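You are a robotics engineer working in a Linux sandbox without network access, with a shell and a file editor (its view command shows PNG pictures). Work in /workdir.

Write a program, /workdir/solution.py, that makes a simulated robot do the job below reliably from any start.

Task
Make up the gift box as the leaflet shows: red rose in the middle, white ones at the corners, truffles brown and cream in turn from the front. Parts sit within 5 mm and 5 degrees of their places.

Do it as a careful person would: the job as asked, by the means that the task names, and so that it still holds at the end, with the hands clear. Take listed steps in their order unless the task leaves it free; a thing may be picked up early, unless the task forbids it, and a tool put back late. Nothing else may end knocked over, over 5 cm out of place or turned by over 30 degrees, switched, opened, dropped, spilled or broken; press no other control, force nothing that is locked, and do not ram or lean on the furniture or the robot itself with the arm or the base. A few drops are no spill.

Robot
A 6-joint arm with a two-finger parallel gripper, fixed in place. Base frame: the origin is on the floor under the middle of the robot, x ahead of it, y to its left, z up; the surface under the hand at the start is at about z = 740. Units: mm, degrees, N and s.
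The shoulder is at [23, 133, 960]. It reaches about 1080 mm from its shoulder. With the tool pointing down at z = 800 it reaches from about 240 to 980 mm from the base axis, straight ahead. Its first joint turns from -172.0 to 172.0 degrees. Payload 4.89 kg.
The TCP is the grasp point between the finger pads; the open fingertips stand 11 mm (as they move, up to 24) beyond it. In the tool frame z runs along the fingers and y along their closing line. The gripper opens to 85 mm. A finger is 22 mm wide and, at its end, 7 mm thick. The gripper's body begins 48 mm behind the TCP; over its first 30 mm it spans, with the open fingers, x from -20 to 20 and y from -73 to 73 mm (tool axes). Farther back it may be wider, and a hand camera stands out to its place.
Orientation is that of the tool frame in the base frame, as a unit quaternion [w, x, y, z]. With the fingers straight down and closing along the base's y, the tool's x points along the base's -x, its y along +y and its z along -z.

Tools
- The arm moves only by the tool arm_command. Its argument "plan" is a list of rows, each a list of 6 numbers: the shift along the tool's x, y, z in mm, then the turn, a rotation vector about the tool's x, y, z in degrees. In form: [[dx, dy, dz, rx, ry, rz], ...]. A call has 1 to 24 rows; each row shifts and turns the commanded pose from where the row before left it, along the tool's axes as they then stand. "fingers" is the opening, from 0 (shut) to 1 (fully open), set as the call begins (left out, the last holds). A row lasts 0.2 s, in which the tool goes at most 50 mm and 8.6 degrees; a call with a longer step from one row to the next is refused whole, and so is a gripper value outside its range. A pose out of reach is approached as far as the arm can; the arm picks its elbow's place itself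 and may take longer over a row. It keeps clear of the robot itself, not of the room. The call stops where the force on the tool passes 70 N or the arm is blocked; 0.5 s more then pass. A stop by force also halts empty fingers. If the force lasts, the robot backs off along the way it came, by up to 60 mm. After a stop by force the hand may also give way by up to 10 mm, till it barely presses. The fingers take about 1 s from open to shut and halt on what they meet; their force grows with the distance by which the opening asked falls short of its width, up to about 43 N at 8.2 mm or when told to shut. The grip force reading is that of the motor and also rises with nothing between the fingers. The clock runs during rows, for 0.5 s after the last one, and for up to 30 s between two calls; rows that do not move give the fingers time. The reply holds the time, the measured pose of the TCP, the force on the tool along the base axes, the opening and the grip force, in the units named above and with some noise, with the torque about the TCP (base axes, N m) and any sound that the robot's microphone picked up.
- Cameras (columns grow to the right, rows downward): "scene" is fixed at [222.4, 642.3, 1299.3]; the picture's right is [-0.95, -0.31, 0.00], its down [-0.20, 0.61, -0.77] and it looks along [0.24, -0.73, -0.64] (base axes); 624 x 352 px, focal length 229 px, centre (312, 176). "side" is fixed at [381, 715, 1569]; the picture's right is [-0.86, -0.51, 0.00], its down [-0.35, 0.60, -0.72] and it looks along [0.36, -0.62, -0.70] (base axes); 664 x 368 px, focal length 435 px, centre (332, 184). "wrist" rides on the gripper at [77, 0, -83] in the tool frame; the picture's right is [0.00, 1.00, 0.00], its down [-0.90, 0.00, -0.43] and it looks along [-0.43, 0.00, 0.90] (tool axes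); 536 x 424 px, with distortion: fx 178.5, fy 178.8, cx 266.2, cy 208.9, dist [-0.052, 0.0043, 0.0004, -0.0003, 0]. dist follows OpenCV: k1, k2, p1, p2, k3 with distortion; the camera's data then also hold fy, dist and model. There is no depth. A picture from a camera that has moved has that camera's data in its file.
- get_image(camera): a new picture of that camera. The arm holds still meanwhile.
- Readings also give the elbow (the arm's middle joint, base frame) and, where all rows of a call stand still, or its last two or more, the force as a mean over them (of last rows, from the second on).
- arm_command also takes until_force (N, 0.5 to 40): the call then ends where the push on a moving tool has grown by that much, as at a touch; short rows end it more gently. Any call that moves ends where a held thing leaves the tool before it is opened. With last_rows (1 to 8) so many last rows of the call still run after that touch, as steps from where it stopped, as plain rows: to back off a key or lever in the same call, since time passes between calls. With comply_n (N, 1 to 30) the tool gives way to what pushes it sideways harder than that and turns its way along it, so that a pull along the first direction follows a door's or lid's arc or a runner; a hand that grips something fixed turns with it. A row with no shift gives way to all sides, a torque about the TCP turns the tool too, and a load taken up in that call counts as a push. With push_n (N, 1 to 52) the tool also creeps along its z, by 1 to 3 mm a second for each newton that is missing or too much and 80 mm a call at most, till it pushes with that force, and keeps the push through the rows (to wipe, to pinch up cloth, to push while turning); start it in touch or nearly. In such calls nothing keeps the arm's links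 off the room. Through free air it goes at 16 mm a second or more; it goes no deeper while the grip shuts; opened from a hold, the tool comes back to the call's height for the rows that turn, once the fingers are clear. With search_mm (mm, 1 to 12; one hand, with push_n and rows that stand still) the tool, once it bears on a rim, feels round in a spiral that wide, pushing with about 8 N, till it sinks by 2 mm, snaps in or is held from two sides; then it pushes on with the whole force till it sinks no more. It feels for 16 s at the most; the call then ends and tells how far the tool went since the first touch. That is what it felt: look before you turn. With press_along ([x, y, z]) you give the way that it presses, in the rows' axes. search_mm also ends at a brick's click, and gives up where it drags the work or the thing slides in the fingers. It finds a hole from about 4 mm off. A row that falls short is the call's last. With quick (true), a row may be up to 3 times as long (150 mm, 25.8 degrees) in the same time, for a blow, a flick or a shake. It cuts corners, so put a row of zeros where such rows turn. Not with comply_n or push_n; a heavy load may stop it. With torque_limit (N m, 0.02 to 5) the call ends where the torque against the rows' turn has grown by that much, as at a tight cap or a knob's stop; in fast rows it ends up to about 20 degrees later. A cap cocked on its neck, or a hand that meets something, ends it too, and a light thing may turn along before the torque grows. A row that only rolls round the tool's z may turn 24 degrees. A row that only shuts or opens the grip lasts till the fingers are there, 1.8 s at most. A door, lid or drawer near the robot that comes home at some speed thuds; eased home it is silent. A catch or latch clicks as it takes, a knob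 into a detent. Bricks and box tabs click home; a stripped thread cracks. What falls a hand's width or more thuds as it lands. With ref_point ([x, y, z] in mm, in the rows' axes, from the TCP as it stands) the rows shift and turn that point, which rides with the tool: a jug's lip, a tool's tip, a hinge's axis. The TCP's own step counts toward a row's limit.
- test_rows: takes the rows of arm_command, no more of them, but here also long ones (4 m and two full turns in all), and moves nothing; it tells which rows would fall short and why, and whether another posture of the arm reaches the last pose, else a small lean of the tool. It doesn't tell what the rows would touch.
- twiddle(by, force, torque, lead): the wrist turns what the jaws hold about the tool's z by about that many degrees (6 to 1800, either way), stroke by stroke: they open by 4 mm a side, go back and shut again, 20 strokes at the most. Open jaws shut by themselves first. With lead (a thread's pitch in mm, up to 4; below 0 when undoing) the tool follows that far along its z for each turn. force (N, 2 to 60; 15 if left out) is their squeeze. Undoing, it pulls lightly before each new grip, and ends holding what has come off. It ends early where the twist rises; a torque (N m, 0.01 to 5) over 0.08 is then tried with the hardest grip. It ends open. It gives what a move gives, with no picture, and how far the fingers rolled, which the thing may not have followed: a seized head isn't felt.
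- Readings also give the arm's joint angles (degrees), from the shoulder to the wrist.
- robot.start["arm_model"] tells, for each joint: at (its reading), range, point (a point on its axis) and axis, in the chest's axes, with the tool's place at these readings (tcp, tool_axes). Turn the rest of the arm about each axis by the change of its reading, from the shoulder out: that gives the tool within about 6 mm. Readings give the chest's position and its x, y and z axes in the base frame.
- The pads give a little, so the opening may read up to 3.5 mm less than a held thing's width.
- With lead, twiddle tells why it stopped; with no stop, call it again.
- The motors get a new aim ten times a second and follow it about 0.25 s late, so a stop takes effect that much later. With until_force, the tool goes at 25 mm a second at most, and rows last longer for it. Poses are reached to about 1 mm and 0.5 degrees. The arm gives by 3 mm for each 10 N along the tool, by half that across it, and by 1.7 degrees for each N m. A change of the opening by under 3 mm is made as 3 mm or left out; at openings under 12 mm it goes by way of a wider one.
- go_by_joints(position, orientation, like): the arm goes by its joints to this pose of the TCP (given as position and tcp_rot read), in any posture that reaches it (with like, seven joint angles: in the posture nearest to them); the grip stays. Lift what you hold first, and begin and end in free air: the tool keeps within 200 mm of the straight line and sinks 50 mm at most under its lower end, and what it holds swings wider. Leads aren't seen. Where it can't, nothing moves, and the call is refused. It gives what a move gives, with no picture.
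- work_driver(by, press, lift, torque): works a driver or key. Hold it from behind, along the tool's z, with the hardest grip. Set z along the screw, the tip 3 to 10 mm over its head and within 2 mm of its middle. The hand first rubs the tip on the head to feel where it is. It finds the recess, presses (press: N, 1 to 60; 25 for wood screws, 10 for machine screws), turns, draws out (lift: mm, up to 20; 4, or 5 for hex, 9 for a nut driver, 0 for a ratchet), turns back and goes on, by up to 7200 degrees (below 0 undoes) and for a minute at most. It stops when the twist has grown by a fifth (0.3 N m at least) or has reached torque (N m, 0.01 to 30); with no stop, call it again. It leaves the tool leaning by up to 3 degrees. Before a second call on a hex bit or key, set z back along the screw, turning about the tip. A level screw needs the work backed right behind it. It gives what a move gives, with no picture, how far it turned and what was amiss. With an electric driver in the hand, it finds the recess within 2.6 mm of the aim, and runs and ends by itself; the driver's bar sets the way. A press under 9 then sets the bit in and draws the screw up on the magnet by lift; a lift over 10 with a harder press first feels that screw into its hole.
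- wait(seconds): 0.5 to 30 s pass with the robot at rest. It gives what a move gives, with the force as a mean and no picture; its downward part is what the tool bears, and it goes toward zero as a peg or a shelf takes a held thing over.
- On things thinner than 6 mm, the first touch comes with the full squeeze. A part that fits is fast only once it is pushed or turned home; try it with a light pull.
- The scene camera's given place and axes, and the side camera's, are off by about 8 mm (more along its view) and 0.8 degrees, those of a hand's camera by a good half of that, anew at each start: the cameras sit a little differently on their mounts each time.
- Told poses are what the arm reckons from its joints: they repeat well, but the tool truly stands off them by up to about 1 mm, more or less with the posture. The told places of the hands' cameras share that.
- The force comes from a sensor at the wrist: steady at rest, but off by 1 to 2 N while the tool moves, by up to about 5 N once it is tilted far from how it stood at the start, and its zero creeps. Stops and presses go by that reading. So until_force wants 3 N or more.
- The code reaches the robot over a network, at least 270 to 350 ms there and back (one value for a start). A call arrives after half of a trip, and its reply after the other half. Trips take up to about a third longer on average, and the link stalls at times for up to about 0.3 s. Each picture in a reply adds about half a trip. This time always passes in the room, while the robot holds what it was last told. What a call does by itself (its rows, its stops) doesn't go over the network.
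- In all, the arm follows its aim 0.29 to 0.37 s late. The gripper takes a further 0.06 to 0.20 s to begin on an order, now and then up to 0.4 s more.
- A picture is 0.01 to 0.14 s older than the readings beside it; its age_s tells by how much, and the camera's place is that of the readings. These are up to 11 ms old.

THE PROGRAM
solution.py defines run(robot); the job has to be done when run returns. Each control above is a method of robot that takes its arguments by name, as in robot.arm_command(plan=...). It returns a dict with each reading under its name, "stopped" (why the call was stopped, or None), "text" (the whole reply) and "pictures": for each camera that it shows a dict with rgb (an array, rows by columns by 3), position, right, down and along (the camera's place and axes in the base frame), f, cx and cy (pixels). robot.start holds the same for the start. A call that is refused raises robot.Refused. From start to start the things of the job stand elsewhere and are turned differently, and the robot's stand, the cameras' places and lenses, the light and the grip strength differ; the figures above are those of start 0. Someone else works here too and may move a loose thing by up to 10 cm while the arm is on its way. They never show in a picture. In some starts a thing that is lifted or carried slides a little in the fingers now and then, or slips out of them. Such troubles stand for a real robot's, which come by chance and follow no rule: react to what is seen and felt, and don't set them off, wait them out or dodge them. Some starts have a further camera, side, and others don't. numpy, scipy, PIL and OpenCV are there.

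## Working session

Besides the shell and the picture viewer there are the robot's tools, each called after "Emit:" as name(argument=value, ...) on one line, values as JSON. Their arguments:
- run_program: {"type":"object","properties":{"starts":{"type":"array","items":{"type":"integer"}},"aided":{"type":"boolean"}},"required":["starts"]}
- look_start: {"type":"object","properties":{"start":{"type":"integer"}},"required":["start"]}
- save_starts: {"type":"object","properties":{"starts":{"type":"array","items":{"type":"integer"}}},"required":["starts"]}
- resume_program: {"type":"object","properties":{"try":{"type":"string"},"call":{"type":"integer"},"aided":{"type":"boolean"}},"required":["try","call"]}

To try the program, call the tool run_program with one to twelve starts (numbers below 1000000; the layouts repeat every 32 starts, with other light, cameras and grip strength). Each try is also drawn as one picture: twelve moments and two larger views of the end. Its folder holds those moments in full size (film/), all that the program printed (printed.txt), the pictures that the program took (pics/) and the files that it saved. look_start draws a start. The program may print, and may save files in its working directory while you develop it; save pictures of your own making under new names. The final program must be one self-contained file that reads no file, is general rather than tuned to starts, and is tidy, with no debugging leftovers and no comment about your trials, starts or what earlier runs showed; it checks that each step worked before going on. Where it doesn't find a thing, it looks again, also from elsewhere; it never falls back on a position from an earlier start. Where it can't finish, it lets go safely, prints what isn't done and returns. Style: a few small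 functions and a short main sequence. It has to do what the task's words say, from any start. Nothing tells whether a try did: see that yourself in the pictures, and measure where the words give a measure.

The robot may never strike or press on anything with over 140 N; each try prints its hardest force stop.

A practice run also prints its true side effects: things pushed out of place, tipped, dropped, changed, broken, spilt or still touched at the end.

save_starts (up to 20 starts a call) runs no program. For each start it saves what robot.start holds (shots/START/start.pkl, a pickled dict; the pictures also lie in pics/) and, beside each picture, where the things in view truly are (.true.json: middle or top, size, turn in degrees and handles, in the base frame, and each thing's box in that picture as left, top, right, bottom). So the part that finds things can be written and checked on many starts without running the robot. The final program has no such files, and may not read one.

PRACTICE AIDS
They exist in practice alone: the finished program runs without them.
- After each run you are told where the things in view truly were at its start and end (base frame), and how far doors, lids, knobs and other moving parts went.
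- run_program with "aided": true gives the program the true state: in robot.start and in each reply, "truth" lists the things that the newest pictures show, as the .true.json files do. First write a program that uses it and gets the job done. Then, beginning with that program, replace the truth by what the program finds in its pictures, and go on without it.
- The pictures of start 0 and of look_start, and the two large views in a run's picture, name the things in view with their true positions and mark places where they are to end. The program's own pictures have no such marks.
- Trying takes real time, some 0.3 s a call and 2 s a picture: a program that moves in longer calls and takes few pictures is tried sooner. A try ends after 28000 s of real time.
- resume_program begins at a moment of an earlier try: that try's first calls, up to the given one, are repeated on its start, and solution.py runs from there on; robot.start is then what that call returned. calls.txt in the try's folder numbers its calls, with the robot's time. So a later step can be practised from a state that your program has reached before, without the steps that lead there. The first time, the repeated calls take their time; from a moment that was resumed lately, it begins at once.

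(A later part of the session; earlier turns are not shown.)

```bash
cd /workdir && cat runs/008_start0/printed.txt runs/009_start0/printed.txt | cut -c1-200 | head -50; grep -B12 "^\[385 .*STOP" runs/016_start33/log.txt | cut -c1-120 | tail -6;  grep -B8 "^\[454 .*STOP" runs/016_start37/log.txt | cut -c1-120
```

```text
go [750. -57. 930.] err [ 0.2 -0.3  0.3] [0.  0.2 0.2] F [-0.2, 0.1, -0.4] gap 29.2 0.0  t 183.8 []
go [700.   0. 930.] err [-0.7 -0.4  0.2] [ 0.  -0.2  0. ] F [0.1, 0.5, -0.6] gap 29.2 0.0  t 187.2 []
go [594.  338.5 930. ] err [-0.5 -1.2  0.9] [ 0.1 -0.2  0.1] F [-0.3, 0.2, 0.1] gap 36.4 0.1  t 190.7 []
go [594.  338.5 830. ] err [-1.2 -0.3  1.1] [ 0.1 -0.2  0.1] F [0.0, 0.2, -0.1] gap 36.4 0.0  t 193.2 []
go [594.  338.5 782. ] err [-0.9  0.1  1.4] [ 0.1 -0.2  0.1] F [-0.4, 0.5, 0.1] gap 36.4 0.1  t 197.9 []
grip 28 -> 28.4 0.0 F [-0.4, 0.5, -0.1] [593.  338.6 783.4] None t 199.7 []
wait [-0.39, 0.45, -0.11] [-0.07, -0.01, 0.0] 28.4 0.1
grip 24 -> 26.0 4.4 F [-0.5, 0.4, 0.1] [593.  338.6 783.5] None t 203.0 []
wait [-0.45, 0.46, 0.11] [-0.02, -0.09, 0.01] 26.0 4.1
grip 20 -> 25.6 21.5 F [-0.8, 0.4, -0.2] [593.  338.6 783.6] None t 206.4 []
wait [-0.38, 0.44, -0.07] [-0.1, -0.06, 0.01] 25.6 21.8
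go [594.  338.5 930. ] err [-1.6 -0.3  1.8] [ 0.1 -0.2  0.1] F [0.1, 0.3, -0.9] gap 25.6 21.9  t 210.4 []
wait [-0.04, 0.51, -0.63] [-0.08, -0.03, -0.01] 25.6 21.8
go [690. -57. 930.] err [0.5 0.1 0.2] [ 0.1 -0.2  0.1] F [-0.7, 0.9, -0.4] gap 25.6 21.7  t 215.7 []
go [690. -57. 850.] err [0.6 0.3 0.8] [ 0.1 -0.2  0.1] F [-0.5, 0.3, 0.2] gap 25.6 21.9  t 217.1 []
go [690. -57. 800.] err [ 0.5  0.7 23.3] [ 0.  -0.2  0.1] F [-0.6, 0.4, 0.4] gap 25.6 21.3 stopped in row 16: the force on the tool changed by as much as was asked; the commanded po t 221.7 []
wait [-0.58, 0.41, 0.3] [-0.11, -0.07, 0.01] 25.6 21.1
grip 32 -> 32.4 0.1 F [-0.7, 0.2, 0.1] [690.6 -56.2 823.4] None t 225.4 []
go [690.5 -56.3 900. ] err [ 0.  -0.4 -0.1] [ 0.  -0.1 -0. ] F [-0.3, 0.5, -0.6] gap 32.4 0.0  t 226.8 []
go [690.5 -56.3 930. ] err [-0.2 -0.4  0.1] [0.1 0.  0. ] F [-0.3, 0.4, -0.2] gap 32.4 0.1  t 228.5 []
go [601.  222.7 930. ] err [-0.4 -0.5  0.9] [ 0.  -0.2  0.1] F [-0.1, 0.5, 0.3] gap 36.4 0.1  t 231.0 []
go [601.  222.7 830. ] err [-0.7 -0.5  0.8] [0.  0.  0.1] F [0.2, 0.6, 0.1] gap 36.4 0.0  t 232.6 []
go [601.  222.7 780. ] err [-0.1 -0.1  1.7] [0.  0.  0.1] F [-0.2, 0.2, 0.3] gap 36.4 0.1  t 237.5 []
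grip 0 -> 25.6 42.3 F [-0.2, 0.3, 0.3] [600.9 222.6 781.9] None t 239.6 []
wait [-0.15, 0.2, 0.47] [0.05, -0.02, 0.01] 25.6 42.9
go [601.  222.7 930. ] err [-0.5 -0.3  1.9] [0.  0.  0.1] F [-0.2, 0.6, -0.2] gap 25.6 42.6  t 243.6 []
wait [-0.21, 0.58, -0.24] [-0.09, -0.03, -0.01] 25.6 42.7
go [728.8 -57.  930. ] err [ 0.5 -1.   0.9] [0.  0.  0.1] F [-0.3, 0.3, -0.2] gap 25.6 42.6  t 248.5 []
go [728.8 -57.  850. ] err [ 0.4 -0.2  0.5] [0.  0.  0.1] F [0.1, 0.5, -0.3] gap 25.6 42.4  t 249.8 []
go [728.8 -57.  800. ] err [ 1.  -0.1 10. ] [0.  0.  0.1] F [0.4, 0.6, 0.4] gap 25.6 42.4 stopped in row 23: the force on the tool changed by as much as was asked; the commanded po t 255.7 []
wait [0.17, 0.63, 0.38] [-0.11, 0.03, 0.0] 25.6 43.1
grip 32 -> 32.0 0.0 F [0.1, 1.1, 0.4] [729.9 -57.1 810. ] None t 259.5 []
go [729.8 -57.1 900. ] err [-0.5  0.2  0.3] [ 0.  -0.1 -0. ] F [-0.7, 0.7, 0.0] gap 32.0 0.1  t 260.9 []
go [729.8 -57.1 930. ] err [ 0.  -0.8  0.5] [ 0.  -0.1 -0. ] F [-0.4, 0.5, -0.4] gap 32.0 0.0  t 262.5 []
go [570.4  78.3 930. ] err [-0.5 -0.6  0.6] [ 0.2  0.  -0. ] F [-0.7, 0.2, -0.3] gap 16.0 0.1  t 265.5 []
go [570.4  78.3 850. ] err [-0.8 -0.5  0.6] [ 0.1  0.2 -0. ] F [0.4, 0.5, -0.2] gap 16.0 0.1  t 266.9 []
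go [570.4  78.3 816.4] err [-0.3 -0.4  0.6] [ 0.2  0.  -0. ] F [-0.4, 0.1, 0.5] gap 16.0 0.1  t 270.8 []
grip 0 -> 1.6 36.1 F [-0.7, 0.1, 0.7] [570.1  77.9 817. ] None t 273.1 []
wait [-0.62, 0.3, 0.46] [-0.08, -0.04, 0.01] 1.6 35.8
go [570.4  78.3 930. ] err [-0.5 -0.2  0.6] [ 0.2  0.  -0. ] F [-0.1, 0.6, -0.3] gap 1.6 35.8  t 277.6 []
go [837. -57. 930.] err [-1.  -0.1 -0.5] [ 0.2  0.2 -0. ] F [-0.8, 0.9, -0.3] gap 1.6 35.5  t 280.6 []
go [837. -57. 880.] err [-0.5 -0.2 -0.5] [ 0.3  0.2 -0. ] F [0.2, 0.4, 0.0] gap 1.6 36.0  t 281.9 []
go [837. -57. 840.] err [-0.6 -0.  29. ] [ 0.2  0.2 -0. ] F [-0.2, 0.4, 0.5] gap 1.6 36.1 stopped in row 8: the force on the tool changed by as much as was asked; the commanded pos t 284.9 []
wait [-0.33, 0.47, 0.33] [-0.06, -0.09, 0.02] 1.6 35.4
grip 14 -> 14.0 0.0 F [-0.4, 0.5, 0.3] [836.4 -57.  869.1] None t 288.6 []
go [836.4 -57.  930. ] err [-0.2 -0.1  0.2] [ 0.2  0.  -0. ] F [-0.2, 0.8, 0.0] gap 14.0 0.1  t 290.0 []
go [700. 150. 980.] err [ 0.8 -0.3 -0.1] [-0.1 -0.2  0. ] F [0.0, 0.6, -0.2] gap 14.0 0.0  t 293.8 []
go [739.5 273.  980. ] err [ 0.8 -0.6 -0.8] [ 0.  -0.2 -0. ] F [-0.7, 0.5, 0.1] gap 60.0 0.2  t 296.4 []
go [739.5 273.  900. ] err [ 0.4  0.4 -0.3] [ 0.  -0.2 -0. ] F [-0.2, 0.5, 0.4] gap 60.0 0.0  t 298.7 []
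go [739.5 273.  837.8] err [ 0.6  0.4 -0.4] [ 0.  -0.2 -0. ] F [0.2, 0.8, 0.2] gap 60.0 0.0  t 304.4 []
[380 751s]   enter (757.8 275.6 838.1 y-132.9) 22 -> -0.84 
[381 752s]    grip 43.0 -> 42.8 f0.1 F[0.2, 0.5, 0.4]
[382 754s]    grip 40.0 -> 40.0 f0.1 F[0.3, 0.4, 0.6]
[383 756s]    grip 37.0 -> 37.3 f0.1 F[0.4, 0.2, 0.2]
[384 758s]    grip 34.0 -> 35.6 f0.0 F[-0.4, 0.4, 0.3]
[385 760s]    STOP stopped in row 3: the held thing left the tool; the commande  [758.7, 274.6, 882.0] [0.4, 0.7, -0.1] 
[443 823s]    STOP stopped in row 13: the force on the tool changed by as much   [730.4, 28.6, 910.8] [0.5, 0.1, -0.6] [
[443 823s]   enter (731.4 26.8 843.9 y128.4 t8.2) 47 2.50 -> 67.05 
[446 826s]   see_held v white rose -> None [-1.6  5.  93.9] up[  1.6  -5.3 -99.8]
[446 826s]     fit white by (-0.4 1.7 0.0 y0.7) 0.77
[446 826s]     fit green by (0.0 0.5 0.0 y-0.3) 0.23
[446 826s]   see_built v foam bar -> False (-40.7 -59.6 12.0 y1.3)
[452 836s]    STOP stopped in row 3: the force on the tool changed by as much a  [732.7, 28.2, 893.2] [0.0, -0.6, -1.6] 
[452 836s]   enter (733.0 26.2 843.0 y129.1 t3.2) 47 2.50 -> 50.26 
[454 839s]    STOP stopped in row 2: the held thing left the tool; the commande  [730.7, 28.1, 964.4] [0.3, -0.2, -0.9] 
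```

```bash
cd /workdir && wc -l src/* dev/* && cat build.sh && cat src/p1_geometry.py src/p2_vision.py
```

```text
   70 src/p1_geometry.py
  304 src/p2_vision.py
  175 src/p3_arm.py
   92 src/p4_parts.py
  336 src/p5_job.py
   38 dev/base.py
   47 dev/base2.py
   53 dev/cal1.py
  112 dev/debug.py
    6 dev/ds.py
    8 dev/ed.py
   54 dev/geo.py
    6 dev/h.py
   14 dev/inhand.py
   30 dev/lib.py
   15 dev/mont.py
   12 dev/show.py
   14 dev/v.py
 1386 total
#!/bin/bash
# build.sh final | build.sh [python statements]   (RES(run, call) resumes from a saved state)
cd /workdir; cat src/p[0-9]_*.py > solution.py
if [ "$1" != final ]; then cat dev/debug.py >> solution.py
python3 - "$@" <<'P'
import sys,glob,pickle,re
for a in sys.argv[1:]:
    m=re.match(r'RES\((\S+),(\d+)\)',a)
    if m:
        S=pickle.load(open(glob.glob(f'runs/{m[1]}*')[0]+'/states.pkl','rb')); a='_RESUME = %r'%S[int(m[2])]
    open('solution.py','a').write(a+'\n')
P
fi
python3 -c "import solution" && wc -l solution.py; rm -rf __pycache__ log.txt
from dataclasses import dataclass, replace

import cv2
import numpy as np
from scipy import ndimage
from scipy.spatial.transform import Rotation

# ---------------------------------------------------------------- geometry (mm, degrees)

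X, Y, UP = np.eye(3)
TABLE = 740
inv = np.linalg.inv
norm = np.linalg.norm


def rot(vector):
    return Rotation.from_rotvec(vector, degrees=True).as_matrix()


def rotvec(matrix):
    return Rotation.from_matrix(matrix).as_rotvec(degrees=True)


def unit(angle):
    return np.array([np.cos(np.radians(angle)), np.sin(np.radians(angle)), 0])


def heading(vector):
    return np.degrees(np.arctan2(vector[1], vector[0]))


def wrap(angle, period=360):
    return (angle + period / 2) % period - period / 2


def frame(position=(0, 0, 0), axes=np.eye(3)):
    pose = np.eye(4)
    pose[:3, :3], pose[:3, 3] = axes, position
    return pose


def flat(x=0, y=0, z=0, yaw=0):
    return frame((x, y, z), rot(UP * yaw))


def nudge(six):
    return frame(six[:3], rot(six[3:]))


def shifted(pose, vector):
    return frame(at(pose) + vector, pose[:3, :3])


def at(pose):
    return pose[:3, 3]


def yaw_of(pose):
    return heading(pose[:3, 0])


def carry(pose, points):
    return np.asarray(points, float) @ pose[:3, :3].T + at(pose)


def apart(a, b):
    """Distance of two points, seen from above."""
    return norm(np.subtract(a[:2], b[:2]))


# ---------------------------------------------------------------- vision

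# Ranges of mean log brightness, log(red / green) and log(green / blue).
COLOURS = {
    'white': ((4.75, -.11, -.10), (9, .11, .19)),
    'pale': ((4.5, -.11, -.10), (9, .16, .32)),
    'black': ((0, -.22, -.18), (4.65, .10, .16)),
    'green': ((3.2, -.80, .10), (5.0, -.25, .60)),
    'gold': ((3.8, -.02, .56), (9, .32, 1.5)),
    'wood': ((4.5, .00, .17), (9, .27, .62)),
    'brown': ((2.8, .10, .00), (4.85, .80, .55)),
    'pink': ((4.2, .20, -.60), (9, .95, .02)),
    'red': ((3.0, .95, -.80), (9, 3.0, .50)),
}

# How far a fit may readily shift and turn a thing, along and about its own axes.
LYING = np.array([4, 4, 0, 0, 0, 4.])
FREE = np.array([4, 4, 6, 0, 0, 4.])
LOOSE = np.array([4, 4, 6, 6, 6, 4.])
KNOWN = np.array([.7, .7, 0, 0, 0, .4])


def tones(rgb):
    log = np.log(np.maximum(rgb, 0) + 4)
    return np.stack([log.mean(-1), log[..., 0] - log[..., 1], log[..., 1] - log[..., 2]], -1)


def coloured(rgb, name):
    low, high = COLOURS[name]
    tone = tones(rgb)
    return ((tone > low) & (tone < high)).all(-1)


def blur(image, sigma):
    return cv2.GaussianBlur(np.float32(image), (0, 0), sigma)


def fingertip(gap):
    """How far the fingertips stand beyond the TCP."""
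    return np.interp(gap, [0, 25, 40, 55, 70, 85], [24.3, 24.1, 22.8, 20.2, 16.6, 11.1])


def solve(errors, weights, guess, scale):
    """Least squares that discounts errors over scale and keeps unknowns that nothing fixes near zero."""
    error, eye = errors(guess), np.eye(len(guess))
    slope = np.array([errors(guess + 1e-3 * axis) - error for axis in eye]).T / 1e-3
    step = np.zeros(len(guess))
    for _ in range(8):
        weighted = slope.T * weights / (1 + ((error + slope @ step) / scale) ** 2)
        step = -np.linalg.solve(weighted @ slope + eye, weighted @ error + guess)
    return guess + step


class View:
    """One picture of the wrist camera, with the hand's pose and opening."""

    def __init__(self, picture, tool, gap, mount):
        self.rgb = blur(picture['rgb'], .6)
        self.covered = np.zeros(self.rgb.shape[:2], np.uint8)
        axes = rot(rotvec(np.array([picture[k] for k in ('right', 'down', 'along')]).T))
        self.told = frame(picture['position'], axes)
        self.pose, self.tool, self.gap = self.told @ mount, tool, gap
        self.focal = np.array([picture['f'], picture['fy']])
        self.middle = np.array([picture['cx'], picture['cy']])
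        self.dist = picture['dist']

    def project(self, points):
        local = carry(inv(self.pose), points)
        xy = np.clip(local[..., :2] / np.maximum(local[..., 2:], 1), -3, 3)
        k1, k2, p1, p2, k3 = self.dist
        r2 = (xy ** 2).sum(-1, keepdims=True)
        scale = 1 + r2 * (k1 + r2 * (k2 + r2 * k3)) + 2 * (p1 * xy[..., 1:] + p2 * xy[..., :1])
        return (xy * scale + r2 * [p2, p1]) * self.focal + self.middle

    def pixels(self, uv):
        rows = uv.reshape(len(uv), -1, 2).astype(np.float32)
        rgb = cv2.remap(self.rgb, rows, None, cv2.INTER_CUBIC, borderMode=cv2.BORDER_REPLICATE)
        return rgb.reshape(*uv.shape[:-1], 3)

    def cover(self, points):
        """Marks what lies behind a body with these corners as unseen."""
        hull = cv2.convexHull(self.project(points).astype(np.int32))
        cv2.polylines(cv2.fillConvexPoly(self.covered, hull, 1), [hull], True, 1, 5)

    def sees(self, points):
        """Which points lie in the picture, neither covered nor behind the gripper."""
        uv = self.project(points)
        within = np.clip(uv, 3, np.array(self.covered.shape[::-1]) - 4)
        clear = (uv == within).all(-1) & (self.covered[within[..., 1].astype(int), within[..., 0].astype(int)] == 0)
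        eye = at(inv(self.tool) @ self.pose)
        ray = carry(inv(self.tool), points) - eye
        share = (12 - eye[0]) / np.minimum(ray[..., 0], -1e-3)
        y, z = eye[1] + share * ray[..., 1], eye[2] + share * ray[..., 2]
        between = (abs(y) * 1.3 < self.gap / 2 - 1) & (z > -25)
        return clear & ((z > fingertip(self.gap) + 3) | between | (share > 1))

    def top_view(self, plane, radius, grain):
        """The picture laid onto a square of a plane: colours, which are seen, and their places in the plane."""
        steps = np.arange(-round(radius / grain), round(radius / grain) + 1) * grain
        places = np.dstack(np.meshgrid(steps, steps, 0))
        points = carry(plane, places)
        return self.pixels(self.project(points)), self.sees(points), places


class Trace:
    """The picture's edges next to those of a shape. A wall that faces the camera ends at its foot."""

    def __init__(self, view, shape, pose, window):
        facing = ((at(inv(pose) @ view.pose) - shape.points) * shape.normals).sum(1) > 0
        self.view, self.points = view, shape.points - np.outer(shape.walls * facing, UP)
        self.seen = view.sees(carry(pose, self.points))
        uv = view.project(carry(pose, self.points))
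        along = view.project(carry(pose, self.points + .5 * np.cross(UP, shape.normals))) - uv
        along /= norm(along, axis=1, keepdims=True) + 1e-9
        outward = view.project(carry(pose, self.points + .5 * shape.normals)) - uv
        self.across = along[:, ::-1] * [1, -1]
        self.across *= np.sign((outward * self.across).sum(1, keepdims=True))
        steps = np.arange(-window - 1, window + 1.01, .25)
        line = uv[:, None] + steps[:, None] * self.across[:, None]
        profile = sum(view.pixels(line + k * along[:, None]) for k in (-.8, 0, .8)) @ shape.channel / 3
        fall, steps = profile[:, :-6] - profile[:, 6:], steps[3:-3]
        best = (fall * (1 - .3 * (steps / window) ** 2))[:, 1:-1].argmax(1) + 1
        a, b, c = (fall[np.arange(len(fall)), best + k] for k in (-1, 0, 1))
        offset = steps[best] + .25 * np.clip((c - a) / np.maximum(4 * b - 2 * a - 2 * c, 1e-6), -2, 2)
        self.uv = uv + offset[:, None] * self.across
        self.strength = np.clip(b / 5 - .4, 0, 1) * self.seen

    def misfit(self, pose):
        return ((self.view.project(carry(pose, self.points)) - self.uv) * self.across).sum(1)


@dataclass(eq=False)
class Shape:
    """A thing's edges, with its origin under its middle. `channel` is higher on it than beside it."""
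    edges: list
    top: float
    channel: tuple
    colour: str
    period: int = 180       # the turn after which it looks the same
    inset: float = 4        # how far inside the edges its colour is checked, unless `spots` are given
    spots: list = None
    grain: float = 3        # mm to a cell of the search
    twins: tuple = ()       # poses that look almost the same

    def __post_init__(self):
        edges = np.array(self.edges)
        self.points, self.normals, self.walls = edges[:, :3], edges[:, 3:6], edges[:, 6]
        self.weights = edges[:, 7] / edges[:, 7].sum()
        self.patches = np.array(self.spots or self.points - self.inset * self.normals)[:, :3]
        self.radius = norm(self.points[:, :2], axis=1).max()

    def corners(self, pose):
        """Points whose hull holds the thing."""
        return carry(pose, [*self.points, *(self.points - np.outer(self.walls, UP)), np.zeros(3)])

    def tinted(self, view, pose):
        """The share of its patches in sight that have its colour."""
        patches = carry(pose, self.patches)
        right = coloured(view.pixels(view.project(patches)), self.colour)[view.sees(patches)]
        return right.sum() / max(len(right), 1)

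    def fit(self, view, pose, slack=LYING, windows=(4, 2.5, 1.5), least=.45):
        """Lays the edges on the picture. Gives the pose and its support: the share of edges that bear it out."""
        free, change = np.diag(slack)[slack > 0], np.zeros((slack > 0).sum())
        for window in windows:
            trace = Trace(view, self, pose @ nudge(change @ free), window)
            change = solve(lambda q: trace.misfit(pose @ nudge(q @ free)), trace.strength, change, window / 3)
        pose = pose @ nudge(change @ free)
        agrees = trace.strength * (abs(trace.misfit(pose)) < 1)
        by_side = self.weights @ agrees / max(self.weights @ trace.seen, least)
        by_length = agrees.sum() / max(trace.seen.sum(), .67 * least * len(agrees))
        return pose, min(by_side, by_length) * min(1, 1.5 * self.tinted(view, pose))

    def search(self, view, base, radius, spread=None, slack=LYING, count=4):
        """Fitted poses and their support, the best first, around a pose and turned from it by up to spread."""
        grain, half = self.grain, int(self.radius / self.grain) + 2
        rgb, seen, places = view.top_view(base @ flat(z=self.top), radius + half * grain, grain)
        slope = -np.dstack(np.gradient(blur(rgb @ self.channel, .7))[::-1])
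        slope *= (seen / (norm(slope, axis=2) + 2))[..., None]
        tint = np.float32(coloured(rgb, self.colour) & seen)
        weights = np.sqrt(self.weights)[:, None] / np.sqrt(self.weights).sum()

        def match(image, points, values):
            kernel = np.zeros((2 * half + 1, 2 * half + 1, values.shape[1]), np.float32)
            np.add.at(kernel, tuple((points / grain + half).round().astype(int).T[::-1]), values)
            return cv2.matchTemplate(image, kernel, cv2.TM_CCORR)

        spread = self.period / 2 if spread is None else min(spread, self.period / 2)
        steps = int(spread * self.radius / grain / 90 + .5)
        yaws = np.arange(-steps, steps + 1) * spread / max(steps, 1)
        scores = np.array([match(slope, self.points @ turn, self.normals @ turn * weights)
                           * match(tint, self.patches @ turn, np.array([[1 / len(self.patches)]]))
                           for turn in (rot(UP * yaw)[:2].T for yaw in yaws)])
        best, found = scores.max(0), []
        rows, columns = np.nonzero((best == ndimage.maximum_filter(best, 5)) & (best > .04))
        for i in np.argsort(-best[rows, columns])[:count]:
            yaw = yaws[scores[:, rows[i], columns[i]].argmax()]
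            pose, support = self.fit(view, base @ flat(*places[rows[i] + half, columns[i] + half], yaw), slack)
            found += [(pose, support)] + [self.fit(view, pose @ twin, slack) for twin in self.twins]
        return sorted(found, key=lambda f: -f[1])


class Head(Shape):
    """A rose, found as a blob of its colour. Its x runs along the head's longer side."""

    def fit(self, view, pose, *_, **__):
        return pose, self.tinted(view, pose)

    def search(self, view, base, radius, *_, **__):
        rgb, seen, places = view.top_view(base @ flat(z=self.top), radius + 36, self.grain)
        mask = ndimage.binary_closing(coloured(rgb, self.colour), iterations=2)
        mask = ndimage.binary_opening(ndimage.binary_fill_holes(mask), iterations=2) & seen
        density = blur(mask, 11 / self.grain) - blur(mask, 24 / self.grain)
        found = []
        for spot in places[(density == ndimage.maximum_filter(density, 15)) & (density > .2)]:
            for _ in range(4):
                distance = norm(places - spot, axis=2)
                head = places[mask & (distance < 30)]
                spot = head.mean(0)
            spread, axes = np.linalg.eigh(np.cov(head[:, :2].T))
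            short, long = 4 * np.sqrt(spread)
            around = (mask | ~seen)[(distance > 31) & (distance < 35)].mean()
            if 29 < short < 50 and 38 < long < 62 and norm(spot) < radius:
                found.append((base @ flat(*spot, heading(axes[:, 1])), 1 - 2 * around))
        return sorted(found, key=lambda f: -f[1])


class Strip(Shape):
    """An upright card, found from above as a thin white line. Its y runs along the line."""

    def fit(self, view, pose, *_, **__):
        return pose, len(self.search(view, pose, 14))

    def search(self, view, base, radius, *_, **__):
        rgb, seen, places = view.top_view(base @ flat(z=self.top), radius + 40, self.grain)
        whiteness = tones(rgb) @ [1, -1, -2]
        ridge = whiteness - ndimage.grey_opening(whiteness, size=round(15 / self.grain))
        peak = np.maximum(ndimage.maximum_filter(ridge, round(25 / self.grain)), .7)
        labels = ndimage.label((ridge > peak / 2) & coloured(rgb, self.colour) & seen, np.ones((3, 3)))[0]
        found = []
        for label in np.nonzero(np.bincount(labels.ravel())[1:] * self.grain ** 2 > 50)[0] + 1:
            line = places[labels == label]
            spread, axes = np.linalg.eigh(np.cov(line[:, :2].T))
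            along, across = (line[:, :2] @ axes[:, ::-1]).T
            middle = axes @ [across.mean(), (along.min() + along.max()) / 2]
            if spread[0] < 12 and 49 < np.ptp(along) < 75 and norm(middle) < radius:
                found.append((base @ flat(*middle, 0, wrap(heading(axes[:, 0]), 180)), 1 - norm(middle) / 1000))
        return sorted(found, key=lambda f: -f[1])


def edge(middle, normal, length, wall=0):
    """Probes along a straight edge: point, outward normal, height of the wall below, weight."""
    count = max(int(length / 7), 3)
    return [[*(middle + t * np.cross(UP, normal)), *normal, wall, 1 / count]
            for t in np.linspace(-length / 2, length / 2, count)]


def rectangle(width, depth, z, wall=0, way=1, corner=3, sides=(X, -X, Y, -Y)):
    """The edges of a block's top, or with way -1 of an opening."""
    size = np.array([width, depth, 0])
    return [probe for n in sides for probe in
            edge(n * size / 2 + UP * z, n * way, max(size.sum() - abs(n) @ size - 2 * corner, .5), wall)]


def circle(diameter, z, way=1, centre=(0, 0), count=12, wall=0):
    normals = [unit(360 * i / count) for i in range(count)]
    return [[*(n * diameter / 2 + [*centre, z]), *n * way, wall, .7 / count] for n in normals]


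def stem_end(views, plane):
    """Where a held rose's stem, the one line that is dark in all views, ends in a plane of the hand; or None."""
    tops = [view.top_view(view.tool @ plane, 24, .5) for view in views]
    red, places = np.max([rgb[..., 0] for rgb, _, _ in tops], axis=0), tops[0][2]
    ridge = np.minimum(1 - red / ndimage.grey_closing(np.maximum(red, 1), size=(25, 1)), .5) - .27
    xs, ys = places[0, :, 0], places[:, 0, 1]
    lines = np.array([y + slope * (xs + 20) for y in np.arange(-9, 9.1, .5) for slope in np.arange(-.3, .31, .03)])
    band = ndimage.uniform_filter1d(ridge, 9, axis=0)
    sums = np.cumsum(band[np.searchsorted(ys, lines - .25), range(len(xs))] * (xs > -18), axis=1)
    line, end = np.unravel_index(sums.argmax(), sums.shape)
    return carry(plane, [xs[end - 3], lines[line, end - 3], 0]) if sums.max() > 1 else None


def calibrate(views, shape, poses):
    """The camera's offset on its mount and a thing's pose, from views of it and its rough pose in each."""
    start, guess = flat(*at(poses[0])[:2], TABLE, yaw_of(poses[0])), np.zeros(10)

    def unpack(q):
        mount = nudge(q[:6] * [8, 8, 8, .8, .8, .8])
        for view in views:
            view.pose = view.told @ mount
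        return mount, start @ flat(10 * q[6], 10 * q[7], 0, 2 * q[8]), q[9]

    def errors(q):
        _, pose, bloom = unpack(q)
        return np.concatenate([t.misfit(pose) + bloom for t in traces])

    for scale in (8, 2, .7, .4):
        traces = [Trace(view, shape, pose, 3) for view, pose in zip(views, poses)]
        guess = solve(errors, np.concatenate([t.strength for t in traces]), guess, scale)
        mount, pose, _ = unpack(guess)
        poses = [pose] * len(views)
    return mount, pose
```

```bash
cd /workdir && cat src/p3_arm.py src/p4_parts.py
```

```text
# ---------------------------------------------------------------- the arm

AXIS = np.array([60., 0, 960])      # the first joint, at the shoulder's height
CAMERA = np.array([77., 0, -82])    # in the tool frame
CRUISE = TABLE + 225                # the TCP's height at which a load clears everything


class Trouble(Exception):
    """A step didn't go as it should."""


class Astray(Trouble):
    """A part is neither in the hand nor in its place, but somewhere near a spot."""

    def __init__(self, text, spot):
        super().__init__(text)
        self.spot = spot


def hand(position, yaw, lean=(0, 0, 0)):
    """A pose of the TCP with the fingers down, closing across yaw, and the camera behind them."""
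    return frame(position, rot(lean) @ rot(UP * yaw) @ np.diag([-1., 1, -1]))


def posture(pose):
    """The first joint's angle at a pose, and the span from the shoulder to the forearm's end."""
    wrist = at(pose) - 242 * pose[:3, 2] - AXIS
    bearing = heading(wrist) - np.degrees(np.arcsin(134 / max(norm(wrist[:2]), 134)))
    side = unit(bearing + 90)
    link = np.cross(side, pose[:3, 2])
    return bearing, norm(wrist - 134 * side + 100 * link / norm(link))


def reachable(pose):
    """Within the arm's length, and short of the mast behind it."""
    bearing, span = posture(pose)
    return abs(bearing) < 110 and span < 808


def hard_way(pose):
    """The heading in which a pose lies out of reach: outward, or round towards the mast."""
    bearing = posture(pose)[0]
    return heading(at(pose) - AXIS) + 90 * np.sign(bearing) * (abs(bearing) >= 110)


def leaned(pose):
    """The pose with the least lean that the arm needs to get there."""
    axis = -unit(hard_way(pose) + 90)
    poses = (frame(at(pose), rot(angle * axis) @ pose[:3, :3]) for angle in range(45))
    return next((p for p in poses if reachable(p)), pose)


def coordinates(pose):
    """Position, yaw and lean, with the yaw counted so that the last joint stays in its range."""
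    axis = np.cross(-UP, pose[:3, 2])
    lean = np.degrees(axis / np.sinc(np.arccos(np.clip(-pose[2, 2], -1, 1)) / np.pi))
    bearing = posture(pose)[0]
    return np.r_[at(pose), bearing + wrap(heading(-rot(-lean) @ pose[:3, 0]) - bearing), lean]


def twist(pose):
    """About the last joint's angle at a pose."""
    return posture(pose)[0] - coordinates(pose)[3]


def clearance(pose, gap, points):
    """The least distance from the hand to things that stand up to these points."""
    x, y, z = carry(inv(pose), points).T
    up = fingertip(gap) - z
    half_width = np.minimum(gap / 2 + np.interp(up, [6, 8, 38, 60], [7, 12.5, 12.5, 40]), 75)
    half_depth = np.interp(-z, [30, 48, 78, 80], [11, 20, 20, 40])
    to_fingers = np.maximum.reduce([abs(x) - half_depth, abs(y) - half_width, -up])
    to_camera = np.maximum(np.hypot(x - CAMERA[0], y) - 32, z - CAMERA[2] - 22)
    return np.minimum(to_fingers, to_camera).min()


class Arm:
    def __init__(self, robot):
        self.robot, self.mount = robot, np.eye(4)
        self.offsets = []       # of the TCP's place, as the camera's data give it, from its readings
        self.load = None        # the held part's pose in the hand
        self.read(robot.start)

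    def read(self, reply):
        self.reading = frame(reply['position'], Rotation.from_quat(np.roll(reply['tcp_rot'], -1)).as_matrix())
        self.pose = shifted(self.reading, np.mean(self.offsets or [0], axis=0))
        self.gap, self.squeeze = reply['finger_gap'], reply['grasp_force']
        if self.load is not None and (self.gap < .8 or self.squeeze < 1):
            spot, self.load = at(self.pose @ self.load), None
            raise Astray('the part slipped out of the fingers', spot)
        return reply

    def move(self, *goals, step=42, **options):
        """Goes straight through the goals. Tells whether nothing stopped it."""
        marks, path = [coordinates(p) for p in (self.pose, *goals)], [self.pose]
        for a, b in zip(marks, marks[1:]):
            turn = abs(b[3] - a[3]) + norm(b[4:] - a[4:])
            count = int(np.ceil(max(norm(b[:3] - a[:3]) / step, turn / 8)))
            path += [hand(q[:3], q[3], q[4:]) for q in np.linspace(a, b, count + 1)[1:]]
        rows = [np.r_[at(d), rotvec(d[:3, :3])].tolist() for d in (inv(a) @ b for a, b in zip(path, path[1:]))]
        for i in range(0, len(rows), 24):
            stopped = self.read(self.robot.arm_command(plan=rows[i:i + 24], **options))['stopped']
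            if stopped:     # a part that only shifts in the fingers stops the call too
                return 'left the tool' in stopped and len(goals) == 1 and self.move(*goals, step=step, **options)
        return True

    def go(self, *goals, **options):
        """A move through free air, which has to arrive."""
        if not self.move(*goals, **options) or norm(at(self.pose) - at(goals[-1])) > 12:
            raise Trouble('the arm fell short of its goal')

    def travel(self, goal, cruise=CRUISE):
        """Up to a safe height, across and down to the goal. Long ways keep to the nearer end's radius."""
        distance = apart(at(self.pose), at(goal))
        if distance < 25 and abs(twist(goal) - twist(self.pose)) < 25:
            return self.go(goal)
        way = [shifted(p, UP * max(cruise - p[2, 3], 0)) for p in (self.pose, goal)]
        near, far = sorted(way, key=lambda p: norm(at(p)[:2]))
        excess = norm(at(far)[:2]) - norm(at(near)[:2])
        if excess > 60 and distance > excess + 60:
            way.insert(1, shifted(far, -excess * unit(heading(at(far)))))
        self.go(*map(leaned, way), goal)

    def settle(self, goal):
        """Takes up what a move has left over."""
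        for _ in range(3):
            error = inv(self.pose) @ goal
            if norm(at(error)[:2]) < .5 and norm(at(error)) < 1.5 and norm(rotvec(error[:3, :3])) < .3:
                return
            self.go(goal, step=10)

    def lower(self, goal, step=5, force=4):
        """Goes slowly until it touches something. Gives the height that is left."""
        self.move(goal, step=step, until_force=force)
        return self.pose[2, 3] - goal[2, 3]

    def enter(self, goal, depth, sway=None):
        """Lines up over an opening that deep and goes in until it touches. Gives the height that is left."""
        entry = shifted(goal, UP * (depth + 5))
        if self.lower(entry, step=3) < 2:
            self.settle(entry)
            strokes = [] if sway is None else [shifted(goal, UP * 3 * max(i - 1, 0) + sway * (-1) ** i * min(.4 + i / 4, 1))
                                               for i in range(7, -1, -1)]
            self.move(*strokes, goal, step=np.clip(depth / 14, 1, 2.5), until_force=4)
        return self.pose[2, 3] - goal[2, 3]

    def rise(self, height, step=42):
        self.go(leaned(shifted(self.pose, UP * height)), step=step)

    def grip(self, gap):
        self.read(self.robot.arm_command(plan=[[0.] * 6], fingers=gap / 85))

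    def release(self, by):
        self.load = None
        self.grip(min(self.gap + by, 85))
        self.rise(40, step=15)

    def look(self):
        picture = self.robot.get_image(camera='wrist')['pictures']['wrist']
        self.offsets.append(picture['position'] - carry(self.reading, CAMERA))
        self.pose = shifted(self.reading, self.offsets[-1])
        return View(picture, self.pose, self.gap, self.mount)

    def look_at(self, point, height, yaw=None, off=5, lean=0):
        """A picture from over a point, or from as near as the arm gets. The point lies off degrees ahead."""
        if yaw is None:
            yaw = heading(point) + np.clip(wrap(coordinates(self.pose)[3] - heading(point)), -160, 140)
        axes = hand(point, yaw, lean * unit(yaw))[:3, :3]
        pose = frame(point - axes @ (height * rot(-off * Y)[:, 2] + CAMERA), axes)
        while not reachable(pose):
            pose = shifted(pose, -5 * unit(hard_way(pose)))
        self.travel(pose)
        return self.look()


# ---------------------------------------------------------------- the parts and the leaflet's steps
# The box's x runs to the right and its y to the back, as seen from its label.

WELLS = (-65.6, -26.8, 12.1, 50.9)      # along the insert, from the front
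SLOT = 80.4                             # the card's place along the insert
ROWS = (-56, 0, 56)                     # the roses' grid
FLOOR = 8                               # the box's

BOX = Shape(rectangle(268, 194, 60, wall=60) + rectangle(252, 178, 60, way=-1)[::2], 60, (0, 0, 1), 'white')
PLATE = Shape(rectangle(230, 60, 4), 4, (0, 0, 1), 'white')
BOARD = Shape(rectangle(6, 175, 50), 50, (0, 1, 0), 'wood', inset=3, grain=2)
TRAY = Shape(rectangle(168, 174, 36, wall=36, corner=9), 36, (-1, 0, .8), 'black', twins=(flat(yaw=90),))
RIM = Shape(rectangle(168, 174, 36, corner=9, sides=(-X, Y, -Y)), 36, (-.33, -.33, -.33), 'black')
HOLES = [probe for x in ROWS for probe in circle(9, 43, -1, (x, 0), 8)]
FOAM = Shape(rectangle(159, 54, 44, wall=44) + HOLES, 44, (-.8, 1, -.2), 'green')
GOLD = Shape(edge([28.5, -8, 38], X, 152, 38) + edge([-28.5, -8, 38], -X, 152, 38)
             + edge([0, -87, 38], -Y, 50, 38) + edge([0, 87, 50], Y, 50, 50)
             + edge([0, SLOT - 1.6, 50], Y, 50) + edge([0, SLOT + 1.6, 50], -Y, 50)
             + [p for y in WELLS for p in circle(29, 38, -1, (0, y))],
             38, (0, 1, -1), 'gold', period=360, inset=2.5, twins=(flat(y=WELLS[0] + WELLS[3], yaw=180),))
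PAPER = Strip(rectangle(2, 55, 60), 60, None, 'pale', period=360, grain=.7)


@dataclass(eq=False)
class Part:
    name: str
    shape: Shape
    foot: float             # its height over the table while it waits
    grips: list             # (x, y, yaw) of the hand on it
    depth: float            # of the fingertips below its top
    width: float            # between the fingers
    opening: float          # to take it
    closing: tuple          # openings to ask for, until it's felt
    release: float          # how far the fingers open to let go
    sink: float             # how far the hand takes it down into the box or the part that takes it
    short: float            # how far short of that it may be felt to stop
    drop: float = 0         # how far it then slides by itself, where there's no room for the fingers
    sway: float = 0         # how far it's moved to and fro on the way in, to find the opening
    lift: float = 85        # its height over the table while it's carried
    boxed: Shape = None     # how it looks in the box, if different
    beside: tuple = ()      # a shape next to which it waits, and the places there

    def __post_init__(self):
        self.boxed = self.boxed or self.shape

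    def grasp(self, grip):
        """The hand's pose on the part."""
        return hand([*grip[:2], self.shape.top - self.depth + fingertip(self.width)], grip[2])


def truffle(name, channel, colour, x):
    ring = Shape(circle(14.6, 30) + circle(9.6, 30, -1), 30, channel, colour, 1, spots=circle(4, 30), grain=1)
    return Part(name, ring, 3.5, [(0, 0, 90)], 16.5, 25.6, 38, (21,), 6, sink=13, short=4, drop=3.5, lift=120,
                beside=(PLATE, flat(x), flat(-x)))


def rose(colour):
    head = Head(circle(50, 92, wall=25), 92, None, colour, spots=circle(10, 92) + circle(22, 92), grain=1.5)
    return Part(colour + ' rose', head, 5, [(0, 0, 0)], 22, 36, 52, (43, 40, 37, 34, 31), 8, sink=45, short=9, lift=130)


DIVIDER = Part('divider', BOARD, 6, [(0, 0, 90)], 25, 6, 20, (0,), 8, sink=52, short=20,
               boxed=replace(BOARD, channel=(1, 0, -1)))
LINER = Part('liner', TRAY, 0, [(82.6, 0, 90)], 17, 2.8, 20, (0,), 11, sink=20, short=4, drop=32, boxed=RIM)
BAR = Part('foam bar', FOAM, 0, [(0, 0, 0)], 17, 47.6, 62, (44,), 10, sink=25, short=4, drop=23, sway=3.5,
           boxed=replace(FOAM, edges=rectangle(159, 54, 44) + HOLES))
INSERT = Part('insert', GOLD, 0, [(0, -7.35, 180), (0, -7.35, 0)], 14, 16.4, 30, (0,), 11, sink=52, short=20)
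CARD = Part('card', PAPER, 6.5, [(0, 0, 90), (0, 0, -90)], 20, 1.6, 20, (0,), 12, sink=12, short=6, lift=120,
            boxed=Shape(edge([.8, 0, 60], X, 50), 60, (0, 0, 1), 'pale', inset=3),
            beside=(BOARD, flat(-33), flat(33, yaw=180)))
BROWN = truffle('brown truffle', (1, 0, -.8), 'brown', 29)
CREAM = truffle('cream truffle', (0, -.5, -.5), 'pale', 87)
RED, WHITE, PINK = rose('red'), rose('white'), rose('pink')


@dataclass(eq=False)
class Step:
    part: Part
    place: np.ndarray       # on its base
    base: 'Step' = None     # the step whose part takes it; the box if None


def leaflet():
    liner, insert = Step(LINER, flat(-38.3, 0, FLOOR)), Step(INSERT, flat(95, 0, FLOOR))
    bars = {row: Step(BAR, flat(0, 1.005 * row, 4), liner) for row in sorted(ROWS, key=abs, reverse=True)}
    truffles = [Step(part, flat(0, y, 22), insert) for part, y in zip((BROWN, CREAM, BROWN, CREAM), WELLS)]
    card = Step(CARD, flat(0, SLOT, 38, 90), insert)
    roses = [Step(part, flat(x, 0, -1, 45), bars[row]) for off_middle, part in ((0, RED), (2, WHITE), (1, PINK))
             for row in ROWS[::-1] for x in ROWS if np.count_nonzero([x, row]) == off_middle]
    return [Step(DIVIDER, flat(56, 0, FLOOR)), liner, *bars.values(), insert, *truffles, card, *roses]
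```

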